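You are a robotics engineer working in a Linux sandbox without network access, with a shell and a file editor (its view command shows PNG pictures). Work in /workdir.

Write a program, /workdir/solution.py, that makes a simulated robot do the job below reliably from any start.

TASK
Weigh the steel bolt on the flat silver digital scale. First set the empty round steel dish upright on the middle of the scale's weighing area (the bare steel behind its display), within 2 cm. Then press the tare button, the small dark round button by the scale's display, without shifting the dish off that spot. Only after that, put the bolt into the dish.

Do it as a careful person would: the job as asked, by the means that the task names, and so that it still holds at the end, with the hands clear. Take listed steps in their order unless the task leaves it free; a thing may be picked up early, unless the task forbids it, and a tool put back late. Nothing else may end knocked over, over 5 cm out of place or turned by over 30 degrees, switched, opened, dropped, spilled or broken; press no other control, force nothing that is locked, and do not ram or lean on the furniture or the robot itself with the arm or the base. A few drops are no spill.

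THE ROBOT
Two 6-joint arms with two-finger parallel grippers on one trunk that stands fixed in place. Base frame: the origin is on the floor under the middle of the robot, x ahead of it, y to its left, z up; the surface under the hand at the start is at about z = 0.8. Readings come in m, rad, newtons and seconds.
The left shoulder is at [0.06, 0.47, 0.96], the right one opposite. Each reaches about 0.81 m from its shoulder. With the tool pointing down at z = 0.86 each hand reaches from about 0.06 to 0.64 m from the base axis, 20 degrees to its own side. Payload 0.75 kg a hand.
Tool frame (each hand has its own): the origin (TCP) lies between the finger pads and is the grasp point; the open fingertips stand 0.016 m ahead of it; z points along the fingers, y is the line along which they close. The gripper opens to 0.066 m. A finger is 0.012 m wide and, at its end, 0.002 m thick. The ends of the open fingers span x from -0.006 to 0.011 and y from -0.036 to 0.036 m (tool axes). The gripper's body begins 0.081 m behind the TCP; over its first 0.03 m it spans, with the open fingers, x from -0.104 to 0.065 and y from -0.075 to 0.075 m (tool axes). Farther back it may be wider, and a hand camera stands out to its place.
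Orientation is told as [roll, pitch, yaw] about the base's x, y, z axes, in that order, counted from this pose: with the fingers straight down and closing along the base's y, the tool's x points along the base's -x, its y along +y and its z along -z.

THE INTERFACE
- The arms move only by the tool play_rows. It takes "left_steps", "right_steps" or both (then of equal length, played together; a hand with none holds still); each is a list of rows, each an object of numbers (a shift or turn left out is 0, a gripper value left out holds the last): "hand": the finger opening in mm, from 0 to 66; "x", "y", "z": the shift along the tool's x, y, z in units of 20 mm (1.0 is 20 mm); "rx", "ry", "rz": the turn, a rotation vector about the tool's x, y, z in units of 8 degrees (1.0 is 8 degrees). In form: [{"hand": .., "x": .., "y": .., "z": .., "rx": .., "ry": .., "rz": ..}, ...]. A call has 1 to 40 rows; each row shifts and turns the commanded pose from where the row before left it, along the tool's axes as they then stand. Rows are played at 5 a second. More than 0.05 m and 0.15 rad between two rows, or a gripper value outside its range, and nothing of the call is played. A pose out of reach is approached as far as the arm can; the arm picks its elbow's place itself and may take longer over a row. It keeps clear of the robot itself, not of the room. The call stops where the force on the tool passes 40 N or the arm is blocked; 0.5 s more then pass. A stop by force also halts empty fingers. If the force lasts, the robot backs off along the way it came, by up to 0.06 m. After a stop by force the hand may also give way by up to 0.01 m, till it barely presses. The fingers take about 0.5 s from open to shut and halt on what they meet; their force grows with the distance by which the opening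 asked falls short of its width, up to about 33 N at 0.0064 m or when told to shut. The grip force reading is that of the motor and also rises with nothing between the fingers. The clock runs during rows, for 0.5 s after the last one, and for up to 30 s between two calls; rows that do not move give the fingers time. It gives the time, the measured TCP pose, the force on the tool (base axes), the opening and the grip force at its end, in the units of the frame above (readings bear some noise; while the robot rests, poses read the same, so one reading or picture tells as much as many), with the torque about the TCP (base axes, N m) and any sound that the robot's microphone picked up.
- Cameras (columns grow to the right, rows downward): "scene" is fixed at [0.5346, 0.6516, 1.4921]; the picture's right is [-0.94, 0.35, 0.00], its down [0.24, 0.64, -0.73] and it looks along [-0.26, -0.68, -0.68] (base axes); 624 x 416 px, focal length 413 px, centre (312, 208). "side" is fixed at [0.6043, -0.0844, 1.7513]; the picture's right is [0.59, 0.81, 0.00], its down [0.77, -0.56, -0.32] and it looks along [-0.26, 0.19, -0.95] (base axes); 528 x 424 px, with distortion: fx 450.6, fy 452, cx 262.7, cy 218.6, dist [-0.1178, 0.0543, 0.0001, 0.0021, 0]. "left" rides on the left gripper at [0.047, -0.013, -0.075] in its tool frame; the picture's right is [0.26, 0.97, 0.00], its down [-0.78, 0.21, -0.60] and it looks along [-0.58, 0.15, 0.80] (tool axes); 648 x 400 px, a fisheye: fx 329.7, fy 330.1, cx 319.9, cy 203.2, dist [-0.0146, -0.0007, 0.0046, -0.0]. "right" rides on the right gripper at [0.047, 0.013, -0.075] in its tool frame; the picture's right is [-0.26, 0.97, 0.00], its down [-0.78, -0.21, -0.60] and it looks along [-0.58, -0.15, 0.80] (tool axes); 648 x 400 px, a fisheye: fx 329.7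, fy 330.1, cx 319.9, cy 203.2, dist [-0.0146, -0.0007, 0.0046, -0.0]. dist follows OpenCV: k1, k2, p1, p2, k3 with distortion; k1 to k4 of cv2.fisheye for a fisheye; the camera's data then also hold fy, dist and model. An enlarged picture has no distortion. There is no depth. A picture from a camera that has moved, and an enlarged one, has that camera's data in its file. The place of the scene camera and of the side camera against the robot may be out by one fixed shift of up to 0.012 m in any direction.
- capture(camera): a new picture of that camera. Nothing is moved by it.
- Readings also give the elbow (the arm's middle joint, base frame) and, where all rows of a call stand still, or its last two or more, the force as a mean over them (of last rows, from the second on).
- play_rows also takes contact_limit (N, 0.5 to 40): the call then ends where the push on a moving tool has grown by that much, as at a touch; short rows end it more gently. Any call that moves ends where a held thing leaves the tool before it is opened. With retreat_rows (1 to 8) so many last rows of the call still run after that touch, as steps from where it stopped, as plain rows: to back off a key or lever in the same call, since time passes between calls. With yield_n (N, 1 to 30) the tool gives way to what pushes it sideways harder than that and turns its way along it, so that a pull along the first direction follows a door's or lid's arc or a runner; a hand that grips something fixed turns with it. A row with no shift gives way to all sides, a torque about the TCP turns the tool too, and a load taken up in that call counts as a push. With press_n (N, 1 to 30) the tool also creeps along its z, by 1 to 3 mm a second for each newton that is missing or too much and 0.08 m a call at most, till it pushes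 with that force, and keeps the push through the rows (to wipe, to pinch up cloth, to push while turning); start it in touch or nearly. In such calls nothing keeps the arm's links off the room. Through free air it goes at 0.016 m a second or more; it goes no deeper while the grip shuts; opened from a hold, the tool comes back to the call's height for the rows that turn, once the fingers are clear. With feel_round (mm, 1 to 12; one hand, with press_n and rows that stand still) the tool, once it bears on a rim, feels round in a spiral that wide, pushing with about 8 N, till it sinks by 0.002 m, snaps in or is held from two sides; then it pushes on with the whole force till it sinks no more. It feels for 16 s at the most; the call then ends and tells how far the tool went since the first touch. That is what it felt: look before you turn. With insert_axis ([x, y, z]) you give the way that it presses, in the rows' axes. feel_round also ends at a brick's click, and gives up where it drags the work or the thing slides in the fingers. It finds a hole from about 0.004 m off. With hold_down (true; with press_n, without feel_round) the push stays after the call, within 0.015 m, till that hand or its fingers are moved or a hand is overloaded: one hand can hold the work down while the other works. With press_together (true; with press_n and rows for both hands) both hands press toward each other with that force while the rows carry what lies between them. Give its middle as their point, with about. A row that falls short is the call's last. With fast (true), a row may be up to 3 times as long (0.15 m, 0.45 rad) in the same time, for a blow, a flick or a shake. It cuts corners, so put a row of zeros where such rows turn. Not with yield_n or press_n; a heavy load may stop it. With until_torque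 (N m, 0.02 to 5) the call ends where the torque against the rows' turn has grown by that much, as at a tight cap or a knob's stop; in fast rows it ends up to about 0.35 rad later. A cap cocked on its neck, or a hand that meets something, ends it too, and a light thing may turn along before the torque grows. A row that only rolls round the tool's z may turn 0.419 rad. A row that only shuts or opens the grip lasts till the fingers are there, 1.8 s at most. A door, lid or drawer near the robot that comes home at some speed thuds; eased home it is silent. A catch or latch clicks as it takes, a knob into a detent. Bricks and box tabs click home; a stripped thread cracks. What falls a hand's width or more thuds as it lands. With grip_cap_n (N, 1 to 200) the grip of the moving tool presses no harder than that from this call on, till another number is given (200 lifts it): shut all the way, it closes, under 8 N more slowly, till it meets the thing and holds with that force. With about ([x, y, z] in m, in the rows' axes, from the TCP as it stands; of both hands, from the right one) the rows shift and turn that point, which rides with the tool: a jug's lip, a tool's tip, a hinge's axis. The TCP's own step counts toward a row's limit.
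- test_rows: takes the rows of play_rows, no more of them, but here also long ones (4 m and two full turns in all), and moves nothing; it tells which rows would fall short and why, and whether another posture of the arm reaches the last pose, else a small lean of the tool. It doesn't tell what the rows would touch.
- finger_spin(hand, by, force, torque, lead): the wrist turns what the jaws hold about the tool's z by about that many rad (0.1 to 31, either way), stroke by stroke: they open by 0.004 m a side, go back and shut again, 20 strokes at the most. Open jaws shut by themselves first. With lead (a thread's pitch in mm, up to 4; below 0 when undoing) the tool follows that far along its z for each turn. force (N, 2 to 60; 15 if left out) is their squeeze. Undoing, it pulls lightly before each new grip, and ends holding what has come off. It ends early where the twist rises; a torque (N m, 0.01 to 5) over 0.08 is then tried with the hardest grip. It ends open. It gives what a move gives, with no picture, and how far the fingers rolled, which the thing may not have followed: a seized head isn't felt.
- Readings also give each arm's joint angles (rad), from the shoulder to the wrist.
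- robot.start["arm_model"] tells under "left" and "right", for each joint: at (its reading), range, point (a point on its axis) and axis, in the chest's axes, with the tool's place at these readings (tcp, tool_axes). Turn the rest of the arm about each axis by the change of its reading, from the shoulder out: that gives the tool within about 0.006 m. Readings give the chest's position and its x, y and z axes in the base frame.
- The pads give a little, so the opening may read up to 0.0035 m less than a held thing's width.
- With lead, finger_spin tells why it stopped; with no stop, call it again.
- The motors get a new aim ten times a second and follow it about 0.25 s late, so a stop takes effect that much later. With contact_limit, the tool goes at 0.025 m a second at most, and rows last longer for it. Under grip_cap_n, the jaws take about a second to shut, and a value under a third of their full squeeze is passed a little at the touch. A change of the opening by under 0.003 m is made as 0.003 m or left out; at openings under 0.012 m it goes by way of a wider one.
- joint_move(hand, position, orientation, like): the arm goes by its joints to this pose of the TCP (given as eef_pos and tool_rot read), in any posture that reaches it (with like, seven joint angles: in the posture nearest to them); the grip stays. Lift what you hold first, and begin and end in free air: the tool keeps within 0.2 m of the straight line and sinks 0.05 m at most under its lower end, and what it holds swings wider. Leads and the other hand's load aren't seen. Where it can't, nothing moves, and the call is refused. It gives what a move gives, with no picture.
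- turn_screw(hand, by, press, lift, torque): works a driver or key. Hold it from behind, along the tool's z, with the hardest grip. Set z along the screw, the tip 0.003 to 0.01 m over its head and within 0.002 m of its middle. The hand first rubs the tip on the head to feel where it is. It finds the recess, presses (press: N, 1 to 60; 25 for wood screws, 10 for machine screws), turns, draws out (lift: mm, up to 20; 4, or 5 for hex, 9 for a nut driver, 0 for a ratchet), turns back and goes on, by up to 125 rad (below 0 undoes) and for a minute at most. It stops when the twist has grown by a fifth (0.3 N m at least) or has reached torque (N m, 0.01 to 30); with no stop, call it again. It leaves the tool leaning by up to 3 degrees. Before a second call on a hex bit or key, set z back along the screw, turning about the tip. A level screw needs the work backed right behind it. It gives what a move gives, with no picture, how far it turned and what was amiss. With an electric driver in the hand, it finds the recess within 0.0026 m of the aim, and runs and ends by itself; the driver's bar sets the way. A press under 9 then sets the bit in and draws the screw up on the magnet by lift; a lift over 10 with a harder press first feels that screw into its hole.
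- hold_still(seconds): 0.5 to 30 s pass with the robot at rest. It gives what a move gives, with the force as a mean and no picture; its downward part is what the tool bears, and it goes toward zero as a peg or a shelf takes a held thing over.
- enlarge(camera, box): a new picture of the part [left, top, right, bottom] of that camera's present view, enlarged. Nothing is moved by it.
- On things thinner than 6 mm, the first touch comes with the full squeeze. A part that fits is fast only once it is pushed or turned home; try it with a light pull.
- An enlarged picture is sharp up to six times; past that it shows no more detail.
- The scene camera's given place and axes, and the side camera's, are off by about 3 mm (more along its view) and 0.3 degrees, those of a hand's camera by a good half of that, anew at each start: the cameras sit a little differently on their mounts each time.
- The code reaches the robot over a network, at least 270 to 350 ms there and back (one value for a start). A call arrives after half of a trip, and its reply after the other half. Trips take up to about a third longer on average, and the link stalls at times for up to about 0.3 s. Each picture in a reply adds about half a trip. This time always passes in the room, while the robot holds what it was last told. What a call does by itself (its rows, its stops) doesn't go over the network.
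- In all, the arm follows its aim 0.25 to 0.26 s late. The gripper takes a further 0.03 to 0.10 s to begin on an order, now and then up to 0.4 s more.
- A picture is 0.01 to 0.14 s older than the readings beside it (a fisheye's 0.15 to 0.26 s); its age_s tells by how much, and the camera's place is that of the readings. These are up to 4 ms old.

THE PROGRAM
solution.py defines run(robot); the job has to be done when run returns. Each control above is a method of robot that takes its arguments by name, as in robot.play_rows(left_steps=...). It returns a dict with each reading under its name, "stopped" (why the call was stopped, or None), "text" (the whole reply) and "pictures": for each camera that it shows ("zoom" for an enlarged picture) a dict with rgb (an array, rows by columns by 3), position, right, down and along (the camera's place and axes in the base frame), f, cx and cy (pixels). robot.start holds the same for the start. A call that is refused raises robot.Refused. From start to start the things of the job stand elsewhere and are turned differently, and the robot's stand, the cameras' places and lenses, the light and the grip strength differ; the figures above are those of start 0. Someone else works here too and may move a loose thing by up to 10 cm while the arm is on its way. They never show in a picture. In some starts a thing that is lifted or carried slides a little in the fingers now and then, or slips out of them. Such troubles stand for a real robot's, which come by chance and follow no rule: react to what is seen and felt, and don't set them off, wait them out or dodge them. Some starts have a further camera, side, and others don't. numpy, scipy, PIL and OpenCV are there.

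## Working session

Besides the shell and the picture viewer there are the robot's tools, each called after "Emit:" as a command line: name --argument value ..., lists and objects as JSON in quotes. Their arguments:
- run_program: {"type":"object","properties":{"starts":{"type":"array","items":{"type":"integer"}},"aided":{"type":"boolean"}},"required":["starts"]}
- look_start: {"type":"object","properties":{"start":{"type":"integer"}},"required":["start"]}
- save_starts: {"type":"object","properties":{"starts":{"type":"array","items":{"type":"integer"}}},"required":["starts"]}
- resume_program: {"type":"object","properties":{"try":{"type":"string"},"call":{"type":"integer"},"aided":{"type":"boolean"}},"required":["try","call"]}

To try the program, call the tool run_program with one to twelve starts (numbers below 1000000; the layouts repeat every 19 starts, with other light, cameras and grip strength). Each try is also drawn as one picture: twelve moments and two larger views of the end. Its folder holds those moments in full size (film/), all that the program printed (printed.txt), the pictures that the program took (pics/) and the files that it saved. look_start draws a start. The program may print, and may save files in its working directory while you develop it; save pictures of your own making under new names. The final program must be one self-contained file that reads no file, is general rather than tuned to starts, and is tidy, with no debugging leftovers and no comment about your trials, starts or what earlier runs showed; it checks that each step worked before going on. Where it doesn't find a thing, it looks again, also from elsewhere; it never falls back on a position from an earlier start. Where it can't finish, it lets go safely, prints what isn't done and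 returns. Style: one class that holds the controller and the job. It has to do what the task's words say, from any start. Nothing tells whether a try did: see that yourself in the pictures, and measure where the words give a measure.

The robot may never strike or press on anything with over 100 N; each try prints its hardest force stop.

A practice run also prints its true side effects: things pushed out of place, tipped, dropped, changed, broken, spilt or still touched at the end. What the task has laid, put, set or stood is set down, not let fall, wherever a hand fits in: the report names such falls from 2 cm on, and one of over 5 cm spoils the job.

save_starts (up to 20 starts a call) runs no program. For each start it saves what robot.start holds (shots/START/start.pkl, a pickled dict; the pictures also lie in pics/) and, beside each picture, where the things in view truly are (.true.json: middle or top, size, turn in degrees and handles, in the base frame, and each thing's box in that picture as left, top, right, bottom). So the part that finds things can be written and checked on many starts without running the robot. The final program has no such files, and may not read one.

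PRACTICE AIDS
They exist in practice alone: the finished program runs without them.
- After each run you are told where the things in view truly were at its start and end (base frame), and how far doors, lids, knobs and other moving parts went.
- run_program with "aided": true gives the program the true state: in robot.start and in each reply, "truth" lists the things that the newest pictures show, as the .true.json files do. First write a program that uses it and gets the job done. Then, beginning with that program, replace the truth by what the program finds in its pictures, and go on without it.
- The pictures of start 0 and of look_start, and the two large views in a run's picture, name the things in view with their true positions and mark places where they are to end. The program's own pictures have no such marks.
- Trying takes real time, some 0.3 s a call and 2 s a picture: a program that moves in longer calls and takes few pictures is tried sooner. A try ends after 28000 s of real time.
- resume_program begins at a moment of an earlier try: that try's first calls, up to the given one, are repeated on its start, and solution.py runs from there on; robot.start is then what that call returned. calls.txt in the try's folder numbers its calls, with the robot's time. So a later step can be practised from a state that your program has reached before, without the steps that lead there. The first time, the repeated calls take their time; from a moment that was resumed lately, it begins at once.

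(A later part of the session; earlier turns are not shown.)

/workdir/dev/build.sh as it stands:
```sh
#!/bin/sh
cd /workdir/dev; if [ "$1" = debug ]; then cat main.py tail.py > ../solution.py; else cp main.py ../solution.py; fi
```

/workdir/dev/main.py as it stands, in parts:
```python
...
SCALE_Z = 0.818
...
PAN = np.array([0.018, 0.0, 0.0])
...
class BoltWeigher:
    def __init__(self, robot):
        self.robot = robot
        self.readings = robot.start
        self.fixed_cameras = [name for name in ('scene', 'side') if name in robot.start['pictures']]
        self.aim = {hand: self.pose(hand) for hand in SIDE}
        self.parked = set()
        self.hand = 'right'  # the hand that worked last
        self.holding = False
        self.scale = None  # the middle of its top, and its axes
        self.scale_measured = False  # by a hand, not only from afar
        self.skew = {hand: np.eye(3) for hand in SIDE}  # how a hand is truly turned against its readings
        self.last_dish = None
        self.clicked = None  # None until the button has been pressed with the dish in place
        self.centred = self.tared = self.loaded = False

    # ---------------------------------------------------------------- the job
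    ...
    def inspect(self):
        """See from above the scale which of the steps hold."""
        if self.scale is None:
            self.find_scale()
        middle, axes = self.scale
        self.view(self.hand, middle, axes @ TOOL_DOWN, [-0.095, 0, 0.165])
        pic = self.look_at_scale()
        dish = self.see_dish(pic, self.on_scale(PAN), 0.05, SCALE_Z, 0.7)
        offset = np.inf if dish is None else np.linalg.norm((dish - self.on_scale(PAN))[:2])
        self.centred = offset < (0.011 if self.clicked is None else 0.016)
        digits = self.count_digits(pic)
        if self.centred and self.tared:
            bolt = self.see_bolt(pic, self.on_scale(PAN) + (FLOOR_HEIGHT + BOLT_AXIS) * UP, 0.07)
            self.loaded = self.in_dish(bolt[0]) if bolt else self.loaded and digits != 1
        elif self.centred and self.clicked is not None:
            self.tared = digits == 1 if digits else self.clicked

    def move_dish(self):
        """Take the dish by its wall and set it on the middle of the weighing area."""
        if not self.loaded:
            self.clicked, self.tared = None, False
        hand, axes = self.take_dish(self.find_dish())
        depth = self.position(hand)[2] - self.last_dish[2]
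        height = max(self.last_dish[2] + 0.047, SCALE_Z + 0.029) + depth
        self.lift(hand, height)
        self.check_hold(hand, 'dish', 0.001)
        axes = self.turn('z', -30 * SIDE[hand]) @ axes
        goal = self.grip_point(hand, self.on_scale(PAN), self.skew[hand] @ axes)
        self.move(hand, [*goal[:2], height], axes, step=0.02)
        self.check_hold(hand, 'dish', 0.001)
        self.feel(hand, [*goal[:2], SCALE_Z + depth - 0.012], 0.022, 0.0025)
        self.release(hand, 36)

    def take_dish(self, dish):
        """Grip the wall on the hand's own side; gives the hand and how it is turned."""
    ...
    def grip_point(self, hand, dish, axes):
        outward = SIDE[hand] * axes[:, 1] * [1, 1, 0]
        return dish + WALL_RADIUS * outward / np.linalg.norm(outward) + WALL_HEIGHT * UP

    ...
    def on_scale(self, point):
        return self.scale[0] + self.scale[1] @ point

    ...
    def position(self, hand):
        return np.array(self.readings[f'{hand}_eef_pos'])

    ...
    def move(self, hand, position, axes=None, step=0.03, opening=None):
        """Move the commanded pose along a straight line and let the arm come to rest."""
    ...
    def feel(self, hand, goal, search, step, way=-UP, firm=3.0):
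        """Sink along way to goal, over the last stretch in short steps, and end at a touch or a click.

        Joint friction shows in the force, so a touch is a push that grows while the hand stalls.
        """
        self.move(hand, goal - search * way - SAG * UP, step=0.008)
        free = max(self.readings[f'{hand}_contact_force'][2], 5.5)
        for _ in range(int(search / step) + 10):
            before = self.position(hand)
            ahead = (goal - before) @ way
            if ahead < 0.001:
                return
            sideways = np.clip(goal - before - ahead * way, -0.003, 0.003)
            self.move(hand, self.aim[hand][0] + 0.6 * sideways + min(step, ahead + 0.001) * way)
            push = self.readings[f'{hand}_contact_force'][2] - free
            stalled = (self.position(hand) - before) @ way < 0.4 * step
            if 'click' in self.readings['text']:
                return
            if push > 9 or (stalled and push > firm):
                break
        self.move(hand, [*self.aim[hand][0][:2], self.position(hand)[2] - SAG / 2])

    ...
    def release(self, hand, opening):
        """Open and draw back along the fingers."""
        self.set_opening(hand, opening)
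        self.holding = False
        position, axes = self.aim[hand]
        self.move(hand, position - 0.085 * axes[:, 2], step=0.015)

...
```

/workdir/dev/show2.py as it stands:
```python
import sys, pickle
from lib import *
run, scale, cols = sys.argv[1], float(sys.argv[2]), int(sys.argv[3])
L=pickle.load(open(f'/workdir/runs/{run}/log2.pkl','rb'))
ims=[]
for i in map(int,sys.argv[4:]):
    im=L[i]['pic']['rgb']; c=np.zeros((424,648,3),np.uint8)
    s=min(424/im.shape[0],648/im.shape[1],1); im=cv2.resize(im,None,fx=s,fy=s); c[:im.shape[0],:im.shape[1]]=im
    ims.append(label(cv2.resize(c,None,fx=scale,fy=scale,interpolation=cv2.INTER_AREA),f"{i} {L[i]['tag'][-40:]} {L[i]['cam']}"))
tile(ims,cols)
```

```bash
cd /workdir; grep -v "feel/feel" runs/007_start41/trace.txt | cut -c1-170 | head -90
```

```text
1 t=3 inspect/find_scale/overviews/park l p=[ 241.8  379.1 1063.2] F=[8.8, -6.6, 4.8] op=0.0661  lag=[ 1.8 -0.9  3.2]
2 t=6 inspect/find_scale/overviews/park r p=[ 237.8 -378.7 1058.5] F=[7.8, 5.2, 6.2] op=0.0661  lag=[-2.2  1.3 -1.5]
3 PIC[0] inspect/find_scale/overviews/capture scene 
    see_scale -> ([307.4  59.2 818.6], rot[ 0.2  0.2 -0.6]) score=1.29 
4 t=11 inspect/view r p=[209.   48.2 978.8] F=[-6.9, -24.3, -7.3] op=0.0661  lag=[ 1.4 -1.6 -1.1]
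5 PIC[1] inspect/look_at_scale/capture right 
    see_scale -> ([288.8  38.7 813.9], rot[ 0.3  1.2 -2.4]) score=1.48 
    look_at_scale ->  ([292.6  40.5 818. ], rot[-0.  -0.  -0.6]) skew rot[-0.3 -1.2  1.9]
    see_dish -> None score=0.33 
    count_digits -> 1 
    inspect -> None centred=False tared=False loaded=False clicked=None
6 t=16 move_dish/find_dish/overviews/park r p=[ 241.  -377.5 1059.5] F=[9.2, 6.6, 3.1] op=0.0661  lag=[ 1.   2.5 -0.5]
7 PIC[2] move_dish/find_dish/overviews/capture scene 
    see_dish -> [ 335.5 -236.   800. ] score=1.39 
8 t=19 move_dish/take_dish/view r p=[ 258.7 -267.5  984.7] F=[0.2, -1.4, 6.9] op=0.0661  lag=[-0.8  0.1  6.9]
9 PIC[3] move_dish/take_dish/capture right 
    see_dish -> [ 315.  -241.1  800. ] score=1.24 
10 t=22 move_dish/take_dish r p=[ 272.5 -315.   889. ] F=[0.4, 0.2, 8.4] op=0.045  lag=[1.3 2.1 6.1]
11 PIC[4] move_dish/take_dish/capture right 
    see_dish -> [ 329.5 -244.5  800. ] score=0.62 
    feel goal [ 287.3 -303.4  834. ]
19 t=35 move_dish/take_dish/grip/set_opening r p=[ 290.7 -301.6  833.3] F=[3.9, -1.5, 5.6] op=0.0029 
20 t=37 move_dish/lift r p=[ 279.2 -306.7  886.6] F=[3.9, 1.4, -15.2] op=0.0023  lag=[-5.3 -2.3 -7.7]
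21 t=41 move_dish r p=[313.9 -34.1 877.2] F=[-9.2, -13.3, -3.2] op=0.0025  lag=[ 0.5 -4.5 -3.1]
    feel goal [313.4 -29.6 839.3]
30 t=55 move_dish/release/set_opening r p=[305.4 -28.7 851.3] F=[-2.2, -3.1, 0.1] op=0.0365 
31 t=57 move_dish/release r p=[299.9 -56.4 915.3] F=[3.1, 4.9, -7.2] op=0.0365  lag=[ -2.7   0.7 -14.3]
32 t=60 inspect/view r p=[197.7  43.2 984.3] F=[-6.7, -25.6, -7.8] op=0.0661  lag=[0.1 1.7 1.3]
33 PIC[5] inspect/look_at_scale/capture right 
    see_scale -> ([288.7  38.9 815. ], rot[ 0.8  0.  -2. ]) score=1.44 
    look_at_scale ->  ([292.6  40.5 818. ], rot[-0.  -0.  -0.6]) skew rot[-0.3 -1.2  1.9]
    see_dish -> [293.5  35.8 818. ] score=1.01 
    count_digits -> 3 
    inspect -> None centred=False tared=False loaded=False clicked=None
34 t=64 move_dish/find_dish/overviews/park r p=[ 243.1 -377.9 1057.7] F=[9.5, 5.9, 4.0] op=0.0661  lag=[ 3.1  2.1 -2.3]
35 PIC[6] move_dish/find_dish/overviews/capture scene 
    see_dish -> [300.8  68.2 800. ] score=1.18 
36 t=69 move_dish/take_dish/view r p=[227.9  32.9 997.6] F=[-4.2, -15.9, -4.5] op=0.0661  lag=[ 3.1 -3.7  1.8]
37 PIC[7] move_dish/take_dish/capture right 
    see_dish -> [289.2  35.2 818. ] score=0.99 
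38 t=72 move_dish/take_dish r p=[245.9 -43.1 890. ] F=[4.8, 16.3, -2.8] op=0.045  lag=[  0.6  -2.3 -10.9]
39 PIC[8] move_dish/take_dish/capture right 
    see_dish -> [301.5  32.3 818. ] score=0.52 
    feel goal [260.4 -26.8 852. ]
47 t=85 move_dish/take_dish/grip/set_opening r p=[265.4 -24.4 852.7] F=[-1.8, -5.9, 5.6] op=0.0023 
48 t=87 move_dish/lift r p=[260.8 -29.5 889.2] F=[0.2, 2.0, -12.5] op=0.0023  lag=[ -0.3  -6.3 -24.5]
49 t=90 move_dish r p=[312.1 -32.  897.2] F=[-9.9, -13.9, -3.2] op=0.0023  lag=[-1.3 -2.4 -2.5]
    feel goal [313.4 -29.6 840.7]
56 t=101 move_dish/release/set_opening r p=[311.6 -26.9 855.3] F=[-1.5, -3.3, 3.8] op=0.0364 
57 t=104 move_dish/release r p=[307.9 -56.9 916.2] F=[0.8, 1.0, -9.3] op=0.0364  lag=[ -1.7  -3.  -16.5]
58 t=106 inspect/view r p=[197.3  37.6 983.7] F=[-5.8, -25.0, -6.7] op=0.0661  lag=[-0.3 -3.9  0.7]
59 PIC[9] inspect/look_at_scale/capture right 
    see_scale -> ([288.5  39.3 814.4], rot[ 0.9  1.1 -2. ]) score=1.30 
    look_at_scale ->  ([292.6  40.5 818. ], rot[-0.  -0.  -0.6]) skew rot[-0.3 -1.2  1.9]
    see_dish -> [288.3  34.8 818. ] score=1.00 
    count_digits -> 3 
    inspect -> None centred=False tared=False loaded=False clicked=None
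60 t=111 move_dish/find_dish/overviews/park r p=[ 242.  -380.  1059.2] F=[10.7, 6.2, 3.6] op=0.0661  lag=[ 2.   0.  -0.8]
61 PIC[10] move_dish/find_dish/overviews/capture scene 
    see_dish -> [295.2  66.9 800. ] score=1.18 
62 t=116 move_dish/take_dish/view r p=[219.9  29.9 995.6] F=[-3.7, -17.8, -5.4] op=0.0661  lag=[ 0.7 -5.4 -0.2]
63 PIC[11] move_dish/take_dish/capture right 
    see_dish -> [284.4  34.4 818. ] score=1.05 
64 t=118 move_dish/take_dish r p=[241.1 -44.9 890.1] F=[5.2, 15.7, -3.0] op=0.045  lag=[  0.6  -3.2 -10.8]
65 PIC[12] move_dish/take_dish/capture right 
    see_dish -> [297.1  30.6 818. ] score=0.51 
    feel goal [255.7 -28.1 852. ]
72 t=130 move_dish/take_dish/grip/set_opening r p=[257.6 -26.6 853.5] F=[-0.1, -2.4, 4.4] op=0.0023 
73 t=132 move_dish/lift r p=[253.1 -30.6 891.1] F=[2.3, 4.5, -12.7] op=0.0023  lag=[ -1.1  -7.2 -23.4]
74 t=134 move_dish r p=[312.3 -34.7 896.7] F=[-8.6, -10.6, -2.3] op=0.0023  lag=[-1.1 -5.1 -3.8]
    feel goal [313.4 -29.6 841.5]
80 t=144 move_dish/release/set_opening r p=[310.8 -27.8 859.8] F=[-2.8, -5.6, 2.6] op=0.0364 
81 t=147 move_dish/release r p=[307.4 -57.4 921.7] F=[5.4, 7.8, -5.7] op=0.0364  lag=[ -0.7  -0.8 -15.3]
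82 t=149 inspect/view r p=[198.8  39.6 982.7] F=[-5.8, -25.5, -7.5] op=0.0661  lag=[ 1.2 -1.9 -0.3]
83 PIC[13] inspect/look_at_scale/capture right 
    see_scale -> ([287.9  39.5 815. ], rot[ 1.1  0.5 -1.8]) score=1.38 
    look_at_scale ->  ([292.6  40.5 818. ], rot[-0.  -0.  -0.6]) skew rot[-0.3 -1.2  1.9]
    see_dish -> [290.7  36.3 818. ] score=0.97 
    count_digits -> 3 
    inspect -> None centred=False tared=False loaded=False clicked=None
84 t=154 move_dish/find_dish/overviews/park r p=[ 242.9 -378.7 1058.2] F=[9.2, 6.1, 4.4] op=0.0661  lag=[ 2.9  1.3 -1.8]
85 PIC[14] move_dish/find_dish/overviews/capture scene 
    see_dish -> [297.8  68.9 800. ] score=1.16 
86 t=159 move_dish/take_dish/view r p=[222.1  33.9 994.3] F=[-4.2, -16.2, -4.0] op=0.0661  lag=[ 0.3 -3.3 -1.5]
87 PIC[15] move_dish/take_dish/capture right 
    see_dish -> [286.3  36.5 818. ] score=0.99 
88 t=162 move_dish/take_dish r p=[242.3 -44.6 887.9] F=[5.7, 15.8, -2.7] op=0.045  lag=[ -0.1  -5.  -13. ]
89 PIC[16] move_dish/take_dish/capture right 
    see_dish -> [299.2  32.2 818. ] score=0.50 
    feel goal [257.7 -26.3 852. ]
```

```bash
cd /workdir; grep -v "feel/feel" runs/007_start48/trace.txt | cut -c1-170 | head -60
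```

```text
1 t=4 inspect/find_scale/overviews/park l p=[ 242.3  379.4 1058.2] F=[8.7, -5.8, 3.4] op=0.066  lag=[ 2.3 -0.6 -1.8]
2 t=6 inspect/find_scale/overviews/park r p=[ 240.5 -378.  1060.7] F=[6.8, 6.0, 6.7] op=0.066  lag=[0.5 2.  0.7]
3 PIC[0] inspect/find_scale/overviews/capture scene 
    see_scale -> ([407.5  -6.4 817.9], rot[ 0.  -0.   0.2]) score=2.00 
4 t=11 inspect/view r p=[313.7  -7.2 986.1] F=[-11.1, -22.1, -6.3] op=0.066  lag=[ 1.2 -0.5  3.1]
5 PIC[1] inspect/look_at_scale/capture right 
    see_scale -> ([404.3 -10.6 812.9], rot[ 3.7  1.4 -3.3]) score=1.37 
    look_at_scale ->  ([408.9 -16.  818. ], rot[0.  0.  0.2]) skew rot[-3.7 -1.4  3.5]
    see_dish -> None score=0.37 
    count_digits -> 1 
    inspect -> None centred=False tared=False loaded=False clicked=None
6 t=15 move_dish/find_dish/overviews/park r p=[ 243.3 -379.1 1059. ] F=[7.9, 6.6, 4.6] op=0.066  lag=[ 3.3  0.9 -1. ]
7 PIC[2] move_dish/find_dish/overviews/capture scene 
    see_dish -> [ 354.4 -269.2  800. ] score=1.22 
8 t=18 move_dish/take_dish/view r p=[ 280.  -302.1  981.1] F=[2.9, -0.9, 5.9] op=0.066  lag=[ 1.6 -1.2  3.3]
9 PIC[3] move_dish/take_dish/capture right 
    see_dish -> [ 353.4 -258.6  800. ] score=1.16 
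10 t=21 move_dish/take_dish r p=[ 313.3 -333.   887.2] F=[0.9, 1.4, 7.1] op=0.045  lag=[3.8 1.7 4.3]
11 PIC[4] move_dish/take_dish/capture right 
    see_dish -> [ 369.5 -263.8  800. ] score=0.58 
    feel goal [ 326.4 -321.8  834. ]
19 t=34 move_dish/take_dish/grip/set_opening r p=[ 326.5 -321.   832.7] F=[-2.0, -1.0, 4.8] op=0.003 
20 t=36 move_dish/lift r p=[ 319.9 -324.   885.4] F=[1.2, -0.2, -14.0] op=0.003  lag=[-4.  -0.5 -8.3]
21 t=40 move_dish r p=[431.6 -89.7 876.9] F=[-14.3, -12.5, -2.3] op=0.003  lag=[-0.1 -4.  -2.8]
    feel goal [431.7 -85.7 838.7]
27 t=50 move_dish/release/set_opening r p=[429.9 -84.  853.1] F=[-3.1, -2.9, 1.4] op=0.036 
28 t=52 move_dish/release r p=[ 425.7 -114.1  912.9] F=[-0.3, 1.0, -8.4] op=0.036  lag=[ -1.4   0.4 -17.2]
29 t=54 inspect/view r p=[315.2 -16.9 985.5] F=[-10.7, -20.2, -7.7] op=0.066  lag=[ 1.3 -0.6  2.5]
30 PIC[5] inspect/look_at_scale/capture right 
    see_scale -> ([404.9 -10.9 813.9], rot[ 1.7  0.7 -4. ]) score=1.41 
    look_at_scale ->  ([408.9 -16.  818. ], rot[0.  0.  0.2]) skew rot[-3.7 -1.4  3.5]
    see_dish -> [405.8 -30.3 818. ] score=1.12 
    count_digits -> 3 
    inspect -> None centred=False tared=False loaded=False clicked=None
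31 t=59 move_dish/find_dish/overviews/park r p=[ 241.3 -379.6 1060.3] F=[8.6, 5.1, 3.4] op=0.066  lag=[1.3 0.4 0.3]
32 PIC[6] move_dish/find_dish/overviews/capture scene 
    see_dish -> [394.2 -28.6 800. ] score=1.43 
33 t=63 move_dish/take_dish/view r p=[318.3 -62.1 997.8] F=[-7.6, -13.1, -2.8] op=0.066  lag=[ 0.1 -1.8  2. ]
34 PIC[7] move_dish/take_dish/capture right 
    see_dish -> [401.1 -25.4 818. ] score=1.01 
35 t=66 move_dish/take_dish r p=[ 358.  -100.3  907.3] F=[0.8, 3.3, 5.6] op=0.045  lag=[0.8 1.2 6.4]
36 PIC[8] move_dish/take_dish/capture right 
    see_dish -> [417. -27. 818.] score=0.63 
    feel goal [374.1 -86.9 852. ]
43 t=77 move_dish/take_dish/grip/set_opening r p=[378.2 -86.3 854.6] F=[-0.9, -3.9, 2.6] op=0.0036 
44 t=80 move_dish/lift r p=[373.1 -91.3 894.5] F=[1.8, 0.1, -10.9] op=0.0036  lag=[ -1.9  -4.6 -21.1]
45 t=82 move_dish r p=[430.3 -87.1 900.7] F=[-15.1, -12.0, -3.5] op=0.0036  lag=[-1.4 -1.4 -0.9]
    feel goal [431.7 -85.7 842.6]
53 t=95 move_dish/release/set_opening r p=[430.7 -86.8 857.1] F=[-3.5, -2.3, 2.4] op=0.0356 
54 t=98 move_dish/release r p=[ 425.5 -116.7  918.8] F=[-0.5, 0.0, -7.7] op=0.0356  lag=[ -2.2   0.2 -15.6]
55 t=100 inspect/view r p=[314.8 -19.3 985.4] F=[-12.2, -21.3, -6.3] op=0.0656  lag=[ 0.9 -3.   2.4]
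56 PIC[9] inspect/look_at_scale/capture right 
    see_scale -> ([404.9 -11.  814.4], rot[ 1.7  0.5 -4. ]) score=1.38 
    look_at_scale ->  ([408.9 -16.  818. ], rot[0.  0.  0.2]) skew rot[-3.7 -1.4  3.5]
    see_dish -> [408.  -27.6 818. ] score=1.03 
    count_digits -> 3 
    inspect -> None centred=False tared=False loaded=False clicked=None
57 t=105 move_dish/find_dish/overviews/park r p=[ 242.2 -378.3 1060. ] F=[8.6, 6.4, 4.7] op=0.0656  lag=[2.2 1.7 0. ]
58 PIC[10] move_dish/find_dish/overviews/capture scene 
    see_dish -> [398.6 -28.8 800. ] score=1.44 
```

```bash
cd /workdir; for s in 40 41 42 44 45 48 49 50; do echo "== $s"; grep -A1 "look_at_scale ->" runs/007_start$s/trace.txt | grep -v "^--" | paste - - | sed 's/  */ /g' | cut -c1-200 | tail -n 3; done; sed -n '/^21 t=/,/^31 t=/p' runs/007_start41/trace.txt | cut -c1-150; ls runs/007_start41
```

```text
== 40
 look_at_scale -> ([436.6 34.4 818. ], rot[0. 0. 0.5]) skew rot[-0.2 1.5 -2.5]	 see_dish -> [451. 28.6 818. ] score=1.03 
 look_at_scale -> ([436.6 34.4 818. ], rot[0. 0. 0.5]) skew rot[-0.2 1.5 -2.5]	 see_dish -> [449.6 28.1 818. ] score=0.91 
 look_at_scale -> ([436.6 34.4 818. ], rot[0. 0. 0.5]) skew rot[0. 0. 0.]	 see_dish -> [450.3 28.1 818. ] score=0.96 
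== 41
 look_at_scale -> ([292.6 40.5 818. ], rot[-0. -0. -0.6]) skew rot[-0.3 -1.2 1.9]	 see_dish -> [291.7 34.1 818. ] score=0.90 
 look_at_scale -> ([292.6 40.5 818. ], rot[-0. -0. -0.6]) skew rot[-0.3 -1.2 1.9]	 see_dish -> [290.9 28.5 818. ] score=0.91 
 look_at_scale -> ([292.6 40.5 818. ], rot[-0. -0. -0.6]) skew rot[-0.3 -1.2 1.9]	 see_dish -> [290.9 26.3 818. ] score=0.99 
== 42
 look_at_scale -> ([307. -6.7 818. ], rot[-0. -0. -0.1]) skew rot[ 1.9 2.8 -3.6]	 see_dish -> [323. -5.6 818. ] score=1.07 
 look_at_scale -> ([307. -6.7 818. ], rot[-0. -0. -0.1]) skew rot[0. 0. 0.]	 see_dish -> [323.9 -5.6 818. ] score=1.02 
 look_at_scale -> ([307. -6.7 818. ], rot[-0. -0. -0.1]) skew rot[0. 0. 0.]	 see_dish -> [324.1 -5.7 818. ] score=1.00 
== 44
 look_at_scale -> ([428.5 45.2 818. ], rot[-0. -0. 0.3]) skew rot[-3.8 1.3 -0.1]	 see_dish -> [440. 39.8 818. ] score=0.93 
 look_at_scale -> ([428.5 45.2 818. ], rot[-0. -0. 0.3]) skew rot[-3.8 1.3 -0.1]	 see_dish -> [439. 39.2 818. ] score=0.85 
 look_at_scale -> ([428.5 45.2 818. ], rot[-0. -0. 0.3]) skew rot[0. 0. 0.]	 see_dish -> [441.1 39.8 818. ] score=1.04 
== 45
 look_at_scale -> ([452.4 51.9 818. ], rot[-0. 0. -0.7]) skew rot[-1.8 1.3 -1.5]	 see_dish -> [469.8 49.9 818. ] score=0.90 
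 look_at_scale -> ([452.4 51.9 818. ], rot[-0. 0. -0.7]) skew rot[-1.8 1.3 -1.5]	 see_dish -> [468.6 49.9 818. ] score=0.87 
 look_at_scale -> ([452.4 51.9 818. ], rot[-0. 0. -0.7]) skew rot[0. 0. 0.]	 see_dish -> [466.8 49.6 818. ] score=0.86 
== 48
 look_at_scale -> ([408.9 -16. 818. ], rot[0. 0. 0.2]) skew rot[-3.7 -1.4 3.5]	 see_dish -> [404.1 -33.1 818. ] score=1.03 
 look_at_scale -> ([408.9 -16. 818. ], rot[0. 0. 0.2]) skew rot[-3.7 -1.4 3.5]	 see_dish -> [405.2 -32.9 818. ] score=1.02 
 look_at_scale -> ([408.9 -16. 818. ], rot[0. 0. 0.2]) skew rot[-3.7 -1.4 3.5]	 see_dish -> [403.4 -33.8 818. ] score=1.05 
== 49
 look_at_scale -> ([419. 50.2 818. ], rot[0. 0. 0.4]) skew rot[-0.3 1.1 -0. ]	 see_dish -> [437.9 52.7 818. ] score=1.02 
 look_at_scale -> ([419. 50.2 818. ], rot[0. 0. 0.4]) skew rot[-0.3 1.1 -0. ]	 see_dish -> [437.1 51.5 818. ] score=1.04 
 look_at_scale -> ([419. 50.2 818. ], rot[0. 0. 0.4]) skew rot[0. 0. 0.]	 see_dish -> [437.1 52.4 818. ] score=1.23 
== 50
 look_at_scale -> ([458.9 5.4 818. ], rot[ 0. -0. 0.3]) skew rot[-2.7 1.4 -0. ]	 see_dish -> [471.5 4.2 818. ] score=1.00 
 look_at_scale -> ([458.9 5.4 818. ], rot[ 0. -0. 0.3]) skew rot[0. 0. 0.]	 see_dish -> [468.7 3.9 818. ] score=1.03 
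 look_at_scale -> ([458.9 5.4 818. ], rot[ 0. -0. 0.3]) skew rot[0. 0. 0.]	 see_dish -> [467.8 4. 818. ] score=0.97 
21 t=41 move_dish r p=[313.9 -34.1 877.2] F=[-9.2, -13.3, -3.2] op=0.0025  lag=[ 0.5 -4.5 -3.1]
    feel goal [313.4 -29.6 839.3]
22 t=43 move_dish/feel/feel r p=[316.4 -30.1 859.7] F=[0.9, 0.8, 5.8] op=0.0023  lag=[ 3.  -0.5  4.4]
23 t=44 move_dish/feel/feel r p=[316.5 -30.2 858.4] F=[2.8, 0.6, 6.8] op=0.0023  lag=[ 4.9 -0.9  5.6]
24 t=46 move_dish/feel/feel r p=[316.6 -30.  857.5] F=[3.1, 0.7, 7.5] op=0.0023  lag=[ 6.8 -1.1  7.2]
25 t=47 move_dish/feel/feel r p=[316.9 -29.7 856.2] F=[4.5, -1.1, 8.6] op=0.0023  lag=[ 8.9 -1.1  8.4]
26 t=49 move_dish/feel/feel r p=[317.  -30.1 854.4] F=[7.0, 1.2, 10.1] op=0.0025  lag=[10.8 -1.5  9.1]
27 t=50 move_dish/feel/feel r p=[317.3 -30.  853.4] F=[7.8, -0.1, 10.2] op=0.0025  lag=[12.9 -1.7 10.6]
28 t=52 move_dish/feel/feel r p=[317.5 -29.6 852.7] F=[9.5, 1.9, 12.2] op=0.0025  lag=[14.9 -1.6 12.4]
29 t=53 move_dish/feel/feel r p=[316.4 -30.1 852.7] F=[7.2, -0.2, 1.0] op=0.0025  lag=[13.8 -2.1  3. ]
30 t=55 move_dish/release/set_opening r p=[305.4 -28.7 851.3] F=[-2.2, -3.1, 0.1] op=0.0365 
31 t=57 move_dish/release r p=[299.9 -56.4 915.3] F=[3.1, 4.9, -7.2] op=0.0365  lag=[ -2.7   0.7 -14.3]
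calls.txt
film
film.png
log2.pkl
pics
printed.txt
solution.py
trace.txt
```

```bash
cd /workdir/dev; python3 - <<'EOF'
import pickle
L=pickle.load(open('/workdir/runs/007_start48/log2.pkl','rb')); print(len(L))
EOF
python3 show2.py 007_start48 0.75 2 1 5 6 8
```

```text
65
```

View /workdir/dev/m1.png

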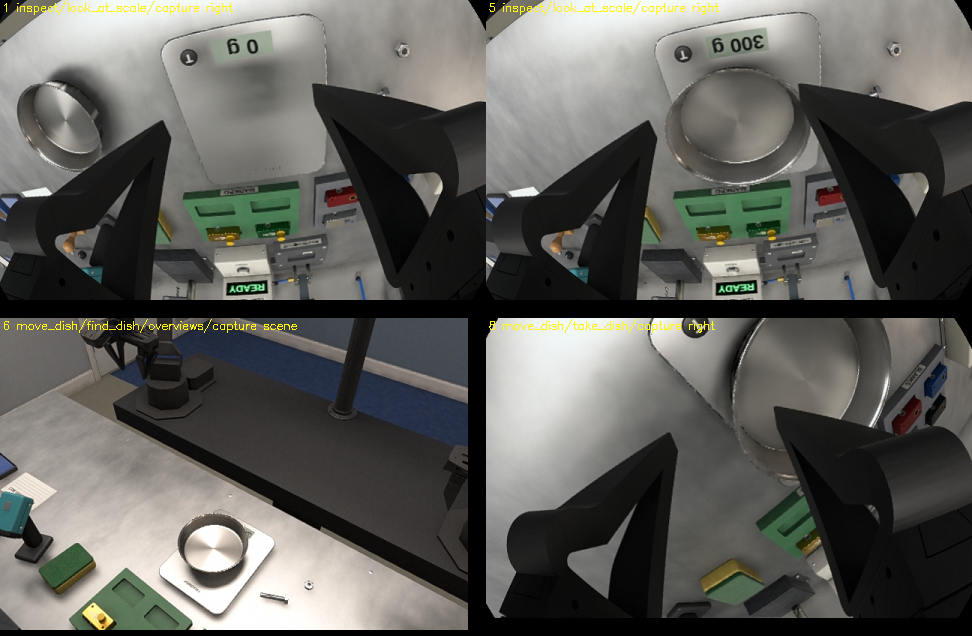

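```bash
cd /workdir; for s in 48 50 44 49; do echo "== $s"; awk '/take_dish\/grip/{f=1} f{print} /move_dish\/release r/{if(f)exit}' runs/007_start$s/trace.txt | sed 's/move_dish//' | cut -c1-130; done; ls runs/007_start48/film
```

```text
== 48
19 t=34 /take_dish/grip/set_opening r p=[ 326.5 -321.   832.7] F=[-2.0, -1.0, 4.8] op=0.003 
20 t=36 /lift r p=[ 319.9 -324.   885.4] F=[1.2, -0.2, -14.0] op=0.003  lag=[-4.  -0.5 -8.3]
21 t=40  r p=[431.6 -89.7 876.9] F=[-14.3, -12.5, -2.3] op=0.003  lag=[-0.1 -4.  -2.8]
    feel goal [431.7 -85.7 838.7]
22 t=42 /feel/feel r p=[434.5 -85.4 858.2] F=[2.9, 1.3, 4.2] op=0.003  lag=[2.8 0.3 3.5]
23 t=44 /feel/feel r p=[434.4 -85.8 855.6] F=[5.6, 2.3, 5.3] op=0.003  lag=[4.4 0.2 3.4]
24 t=45 /feel/feel r p=[433.8 -86.6 853.4] F=[7.7, 2.9, 5.2] op=0.003  lag=[ 5.4 -0.7  3.7]
25 t=47 /feel/feel r p=[434.  -86.5 853.2] F=[9.5, 3.6, 8.8] op=0.003  lag=[ 6.9 -1.1  6. ]
26 t=48 /feel/feel r p=[434.  -86.4 853.2] F=[4.4, 0.2, 4.1] op=0.003  lag=[ 6.9 -1.   3. ]
27 t=50 /release/set_opening r p=[429.9 -84.  853.1] F=[-3.1, -2.9, 1.4] op=0.036 
28 t=52 /release r p=[ 425.7 -114.1  912.9] F=[-0.3, 1.0, -8.4] op=0.036  lag=[ -1.4   0.4 -17.2]
== 50
19 t=34 /take_dish/grip/set_opening r p=[ 413.2 -303.5  830.7] F=[-2.8, -3.1, 3.9] op=0.0042 
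20 t=36 /lift r p=[ 407.6 -305.5  876.2] F=[-1.2, 0.1, -13.8] op=0.0039  lag=[ -5.1  -2.6 -15.5]
21 t=40  r p=[476.4 -68.1 873.4] F=[-20.8, -17.2, -3.8] op=0.0039  lag=[ 0.1 -3.6 -4.3]
    feel goal [476.3 -64.5 836.7]
22 t=42 /feel/feel r p=[478.9 -65.9 853.1] F=[5.1, 2.7, 3.7] op=0.0039  lag=[ 2.6 -1.4  0.4]
23 t=43 /feel/feel r p=[478.7 -66.2 850. ] F=[10.7, 5.7, 5.0] op=0.0039  lag=[ 4.  -2.5 -0.2]
24 t=45 /feel/feel r p=[479.  -66.  849.3] F=[9.2, 3.8, 5.1] op=0.0039  lag=[ 5.7 -3.4  1.6]
25 t=46 /feel/feel r p=[479.4 -66.1 848.5] F=[15.5, 7.6, 9.1] op=0.0039  lag=[ 7.7 -4.4  3.3]
26 t=48 /feel/feel r p=[479.4 -66.  848.5] F=[13.7, 6.3, 8.5] op=0.0039  lag=[ 7.7 -4.3  3. ]
27 t=49 /release/set_opening r p=[474.7 -61.2 847.8] F=[1.3, 0.2, 3.6] op=0.0358 
28 t=52 /release r p=[469.1 -89.7 904.4] F=[8.4, 7.8, -5.2] op=0.0358  lag=[ -2.6   1.1 -21. ]
== 44
28 t=52 /take_dish/grip/set_opening r p=[ 270.  -230.9  832.1] F=[-2.5, -3.9, 4.4] op=0.0023 
29 t=54 /lift r p=[ 263.9 -236.7  882.9] F=[0.3, 1.1, -15.8] op=0.0023  lag=[ -4.2  -4.8 -10.2]
30 t=58  r p=[444.1 -26.7 876.4] F=[-20.5, -18.9, -4.3] op=0.0023  lag=[-1.8 -2.  -2.7]
    feel goal [445.9 -24.7 838.1]
31 t=60 /feel/feel r p=[447.2 -24.2 860.7] F=[3.1, 2.9, 6.2] op=0.0023  lag=[1.3 0.5 6.6]
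32 t=62 /feel/feel r p=[448.  -24.9 858.3] F=[6.6, 4.5, 6.6] op=0.0023  lag=[2.9 0.1 6.7]
33 t=63 /feel/feel r p=[448.2 -24.8 858. ] F=[13.0, 9.5, 12.1] op=0.0023  lag=[4.4 0.1 8.9]
34 t=64 /feel/feel r p=[448.1 -24.8 858.2] F=[0.9, 0.9, 2.8] op=0.0023  lag=[4.3 0.1 3.2]
35 t=66 /release/set_opening r p=[448.2 -24.8 858.4] F=[-5.3, -5.3, -0.4] op=0.0363 
36 t=69 /release r p=[442.8 -52.9 915.1] F=[12.8, 12.3, -5.0] op=0.0363  lag=[ -1.    1.  -19.8]
== 49
19 t=35 /take_dish/grip/set_opening r p=[ 377.5 -340.8  833.1] F=[2.9, -0.1, 9.0] op=0.0025 
20 t=38 /lift r p=[ 369.  -343.2  883. ] F=[1.0, -0.6, -15.6] op=0.0025  lag=[ -5.6  -0.2 -11.1]
21 t=42  r p=[437.5 -25.1 878.9] F=[-18.9, -19.7, -2.7] op=0.0025  lag=[ 1.  -5.4 -1.2]
    feel goal [436.5 -19.7 839.1]
22 t=44 /feel/feel r p=[439.2 -22.4 858.5] F=[3.7, 2.9, 3.3] op=0.0025  lag=[ 2.7 -2.7  3.4]
23 t=46 /feel/feel r p=[439.2 -21.8 857.2] F=[0.0, -2.4, 4.9] op=0.0025  lag=[ 4.3 -3.7  4.6]
24 t=47 /feel/feel r p=[439.2 -21.  857. ] F=[3.3, -0.3, 7.8] op=0.0023  lag=[ 5.9 -4.1  6.9]
25 t=49 /feel/feel r p=[439.9 -20.6 856.1] F=[12.0, 6.3, 11.6] op=0.0023  lag=[ 8.2 -4.5  8.5]
26 t=50 /feel/feel r p=[439.7 -20.5 856.1] F=[-4.0, -8.7, 2.3] op=0.0023  lag=[ 8.  -4.4  3. ]
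27 t=53 /release/set_opening r p=[439.8 -20.5 856.2] F=[-2.6, -2.6, -0.9] op=0.0363 
28 t=55 /release r p=[430.1 -43.7 914.8] F=[10.0, 10.0, -5.2] op=0.0363  lag=[ -1.6   1.5 -18.2]
00_0s.png
01_40s.png
02_71s.png
03_119s.png
04_169s.png
05_247s.png
06_327s.png
07_432s.png
08_506s.png
09_604s.png
10_668s.png
11_756s.png
```

```bash
cd /workdir/dev; python3 - <<'EOF'
s=open('main.py').read()
def rep(a,b):
    global s
    assert s.count(a)==1,(s.count(a),a)
    s=s.replace(a,b)
rep("""        self.last_dish = None
""","""        self.last_dish = None
        self.dish_aim = None  # where the dish has just been set down, by the arm's readings
        self.dish_miss = np.zeros(3)  # how far beside such an aim it lands
""")
rep("""        self.centred = offset < (0.011 if self.clicked is None else 0.016)
""","""        self.centred = offset < (0.012 if self.clicked is None else 0.016)
        if dish is not None and self.dish_aim is not None:
            self.dish_miss = np.clip(dish - self.dish_aim, -0.03, 0.03)
        self.dish_aim = None
""")
rep("""        height = max(self.last_dish[2] + 0.047, SCALE_Z + 0.029) + depth
""","""        height = SCALE_Z + 0.029 + depth
""")
rep("""        goal = self.grip_point(hand, self.on_scale(PAN), self.skew[hand] @ axes)
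""","""        aim = self.on_scale(PAN) - self.dish_miss
        goal = self.grip_point(hand, aim, self.skew[hand] @ axes)
""")
rep("""        self.release(hand, 36)
""","""        self.release(hand, 36)
        self.dish_aim = aim
""")
rep("""        free = max(self.readings[f'{hand}_contact_force'][2], 5.5)
""","""        free = max(self.readings[f'{hand}_contact_force'][2], 5.5)
        left = goal - self.position(hand)
        sideways = np.clip(left - (left @ way) * way, -0.005, 0.005)
""")
rep("""            sideways = np.clip(goal - before - ahead * way, -0.003, 0.003)
            self.move(hand, self.aim[hand][0] + 0.6 * sideways + min(step, ahead + 0.001) * way)
""","""            self.move(hand, self.aim[hand][0] + sideways + min(step, ahead + 0.001) * way)
            sideways = 0
""")
open('main.py','w').write(s)
EOF
./build.sh debug; cd ..; for s in 42 44 45 50 40; do echo "== $s"; grep -E "^    (see_|count)|Trouble|stopped|heard" runs/007_start$s/trace.txt | sed 's/  */ /g' | cut -c1-150 | grep -E "thread|button|digits|click|stopped|thud"; done
```

```text
== 42
 count_digits -> 1 
 count_digits -> 3 
 see_button -> [218.8 -60.3 821. ] score=0.90 
45 t=82 press_tare/feel/feel r p=[219.9 -58.1 834.7] F=[0.5, 2.5, 7.2] op=0.0 heard: click lag=[2.7 2.9 6.7]
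 count_digits -> 1 
 see_thread -> ([356.1 173.1 808.5], 100) score=0.62 
 see_thread -> ([357.2 176.2 808.5], 104) score=0.59 
 see_thread -> ([357.3 175.3 808.5], 104) score=0.55 
75 t=132 move_bolt/lay_bolt/lift l p=[352.9 177.6 873.7] F=[-3.3, 2.1, -2.0] op=0.0 stopped in row 7 (left hand): the held thing left the tool; the co
 count_digits -> 1 
 see_thread -> None score=0.19 
 see_thread -> None score=0.20 
 see_thread -> None score=0.26 
 see_thread -> ([354.1 170.1 808.5], 104) score=0.65 
 see_thread -> ([355.2 173.2 808.5], 104) score=0.61 
 see_thread -> ([354.3 174.3 808.5], 104) score=0.57 
 count_digits -> 2 
 see_thread -> ([334.3 -2.4 840.5], 120) score=0.80 
== 44
 count_digits -> 1 
 count_digits -> 1 
 count_digits -> 3 
 count_digits -> 3 
 see_button -> [346.4 -1.9 821. ] score=0.88 
76 t=136 press_tare/feel/feel r p=[349.2 -2. 836.3] F=[6.9, 11.6, 5.7] op=0.0 heard: click lag=[2.7 1.2 4.6]
 count_digits -> 1 
 see_thread -> ([333.1 182.6 808.5], 128) score=0.76 
 see_thread -> ([335.2 180.7 808.5], 128) score=0.71 
 see_thread -> ([328.3 189.8 808.5], 128) score=0.67 
 count_digits -> 2 
 see_thread -> ([446.8 33.2 840.5], 132) score=0.71 
== 45
 count_digits -> 1 
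 count_digits -> 3 
 count_digits -> 3 
 see_button -> [3.677e+02 8.000e-01 8.210e+02] score=0.90 
74 t=133 press_tare/feel/feel r p=[3.699e+02 6.000e-01 8.361e+02] F=[4.1, 6.0, 6.0] op=0.0 heard: click lag=[2.1 2.4 8.3]
 count_digits -> 1 
 see_thread -> ([449.6 206.6 808.5], 20) score=0.63 
 see_thread -> ([448.7 213.7 808.5], 20) score=0.61 
 see_thread -> ([449.8 218.8 808.5], 20) score=0.55 
 count_digits -> 2 
 see_thread -> ([469.8 56. 840.5], 128) score=0.70 
== 50
 count_digits -> 1 
 count_digits -> 3 
 see_button -> [373.5 -47.2 821. ] score=0.90 
40 t=70 press_tare/feel/feel r p=[376. -47.1 836.9] F=[4.8, 5.2, 7.4] op=0.0 heard: click lag=[3.6 1. 4.8]
 count_digits -> 1 
 see_thread -> ([345.6 136.1 808.5], 64) score=0.50 
 see_thread -> ([352.7 137.2 808.5], 60) score=0.59 
 see_thread -> None score=0.03 
 count_digits -> 1 
 see_thread -> None score=0.23 
 see_thread -> None score=0.20 
 see_thread -> None score=0.27 
 see_thread -> ([441.6 130.1 808.5], 48) score=0.60 
 see_thread -> ([445.7 132.2 808.5], 48) score=0.66 
 see_thread -> ([443.8 128.3 808.5], 48) score=0.64 
 count_digits -> 2 
 see_thread -> ([465.2 13.9 840.5], 128) score=0.67 
== 40
 count_digits -> 1 
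 count_digits -> 3 
 see_button -> [353.1 -16.9 821. ] score=0.88 
46 t=80 press_tare/feel/feel r p=[355. -16.2 832.9] F=[5.3, 7.9, 4.2] op=0.0 heard: click lag=[0.4 3.7 5.1]
 count_digits -> 1 
 see_thread -> ([455.6 292.6 808.5], 100) score=0.61 
 see_thread -> ([457.7 294.7 808.5], 104) score=0.59 
 see_thread -> ([457.8 296.8 808.5], 104) score=0.53 
 count_digits -> 2 
 see_thread -> ([446.5 22.4 840.5], 128) score=0.70 
```

```bash
cd /workdir; cat > dev/summ.py <<'EOF'
import sys,re,glob,numpy as np
for d in sorted(sum((glob.glob(f'/workdir/runs/{a}*') for a in sys.argv[1:]),[])):
    L=open(d+'/trace.txt').read().split('\n'); out=[]
    num=lambda s:[float(x) for x in re.findall(r'-?\d+\.?\d*(?:e[+-]\d+)?',s)]
    for i,l in enumerate(L):
        if 'look_at_scale ->' in l and 'see_dish' in L[i+1]:
            sc=num(l); n=L[i+1]; s=num(L[i-1].split('score=')[1])[0]
            dg=L[i+2].split('->')[1].strip()
            if 'None' in n: out.append(f"bare(s{s} d{n.split('score=')[1].strip()} n{dg})")
            else:
                v=num(n); yaw=np.radians(sc[5]); out.append(f"({v[0]-sc[0]-18*np.cos(yaw):.0f},{v[1]-sc[1]-18*np.sin(yaw):.0f} s{s} d{v[3]} n{dg})")
    F=[np.linalg.norm(num(l.split('F=')[1].split(']')[0])) for l in L if 'F=[' in l]
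    th=[l.split('score=')[1].strip()+('' if 'None' not in l else 'x') for l in L if 'see_thread ->' in l and 'score' in l]
    print(d.split('/')[-1],'side' if any('side' in l for l in L) else '',' '.join(out),f'| Fmax {max(F):.0f} | thread',' '.join(th))
EOF
python3 dev/summ.py 007 | cut -c1-330
```

```text
007_start40  bare(s1.12 d0.33 n1) (-4,-6 s1.1 d1.03 n3) (-5,-6 s1.09 d0.91 n1) (-4,-6 s1.31 d0.96 n2) | Fmax 31 | thread 0.61 0.59 0.53 0.70
007_start41  bare(s1.48 d0.33 n1) (-17,-5 s1.44 d1.01 n3) (-22,-6 s1.3 d1.0 n3) (-20,-4 s1.38 d0.97 n3) (-19,-4 s1.34 d0.97 n3) (-18,-3 s1.35 d0.96 n3) (-23,-5 s1.29 d1.01 n3) (-21,-5 s1.3 d0.93 n3) (-21,-10 s1.3 d1.02 n3) (-21,-8 s1.25 d0.94 n3) (-22,-9 s1.25 d0.95 n3) (-20,-8 s1.21 d0.94 n3) (-18,-8 s1.23 d0.94 n3) (-19,-6 s1.
007_start42  bare(s1.49 d0.38 n1) (-2,1 s1.5 d1.09 n3) (-2,1 s1.49 d1.07 n1) (-1,1 s1.53 d1.02 n1) (-1,1 s1.5 d1.0 n2) | Fmax 27 | thread 0.62 0.59 0.55 0.19x 0.20x 0.26x 0.65 0.61 0.57 0.80
007_start44  bare(s1.13 d0.34 n1) bare(s1.05 d0.32 n1) (-11,-6 s1.12 d0.99 n3) (-6,-5 s1.13 d0.93 n3) (-7,-6 s1.02 d0.85 n1) (-5,-5 s1.26 d1.04 n2) | Fmax 32 | thread 0.76 0.71 0.67 0.71
007_start45  bare(s1.25 d0.30 n1) (-12,-2 s1.24 d0.88 n3) (-1,-2 s1.19 d0.9 n3) (-2,-2 s1.16 d0.87 n1) (-4,-2 s1.36 d0.86 n2) | Fmax 32 | thread 0.63 0.61 0.55 0.70
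007_start48  bare(s1.37 d0.37 n1) (-21,-14 s1.41 d1.12 n3) (-19,-12 s1.38 d1.03 n3) (-12,-11 s1.41 d0.96 n3) (-13,-12 s1.42 d1.03 n3) (-20,-14 s1.4 d1.09 n3) (-22,-14 s1.4 d1.08 n3) (-22,-13 s1.41 d1.06 n3) (-21,-13 s1.38 d1.01 n3) (-22,-15 s1.35 d1.02 n3) (-21,-14 s1.34 d0.99 n3) (-22,-15 s1.39 d1.04 n3) (-22,-15 s1.39 d1.0 n3)
007_start49  bare(s1.07 d0.26 n1) (1,2 s1.15 d1.02 n3) (0,1 s1.11 d1.04 n1) (0,2 s1.26 d1.23 n2) | Fmax 31 | thread 0.70 0.73 0.70 0.80
007_start50  bare(s1.28 d0.41 n1) (-6,-1 s1.31 d1.05 n3) (-5,-1 s1.17 d1.0 n1) (-8,-2 s1.42 d1.03 n1) (-9,-1 s1.33 d0.97 n2) | Fmax 29 | thread 0.50 0.59 0.03x 0.23x 0.20x 0.27x 0.60 0.66 0.64 0.67
```

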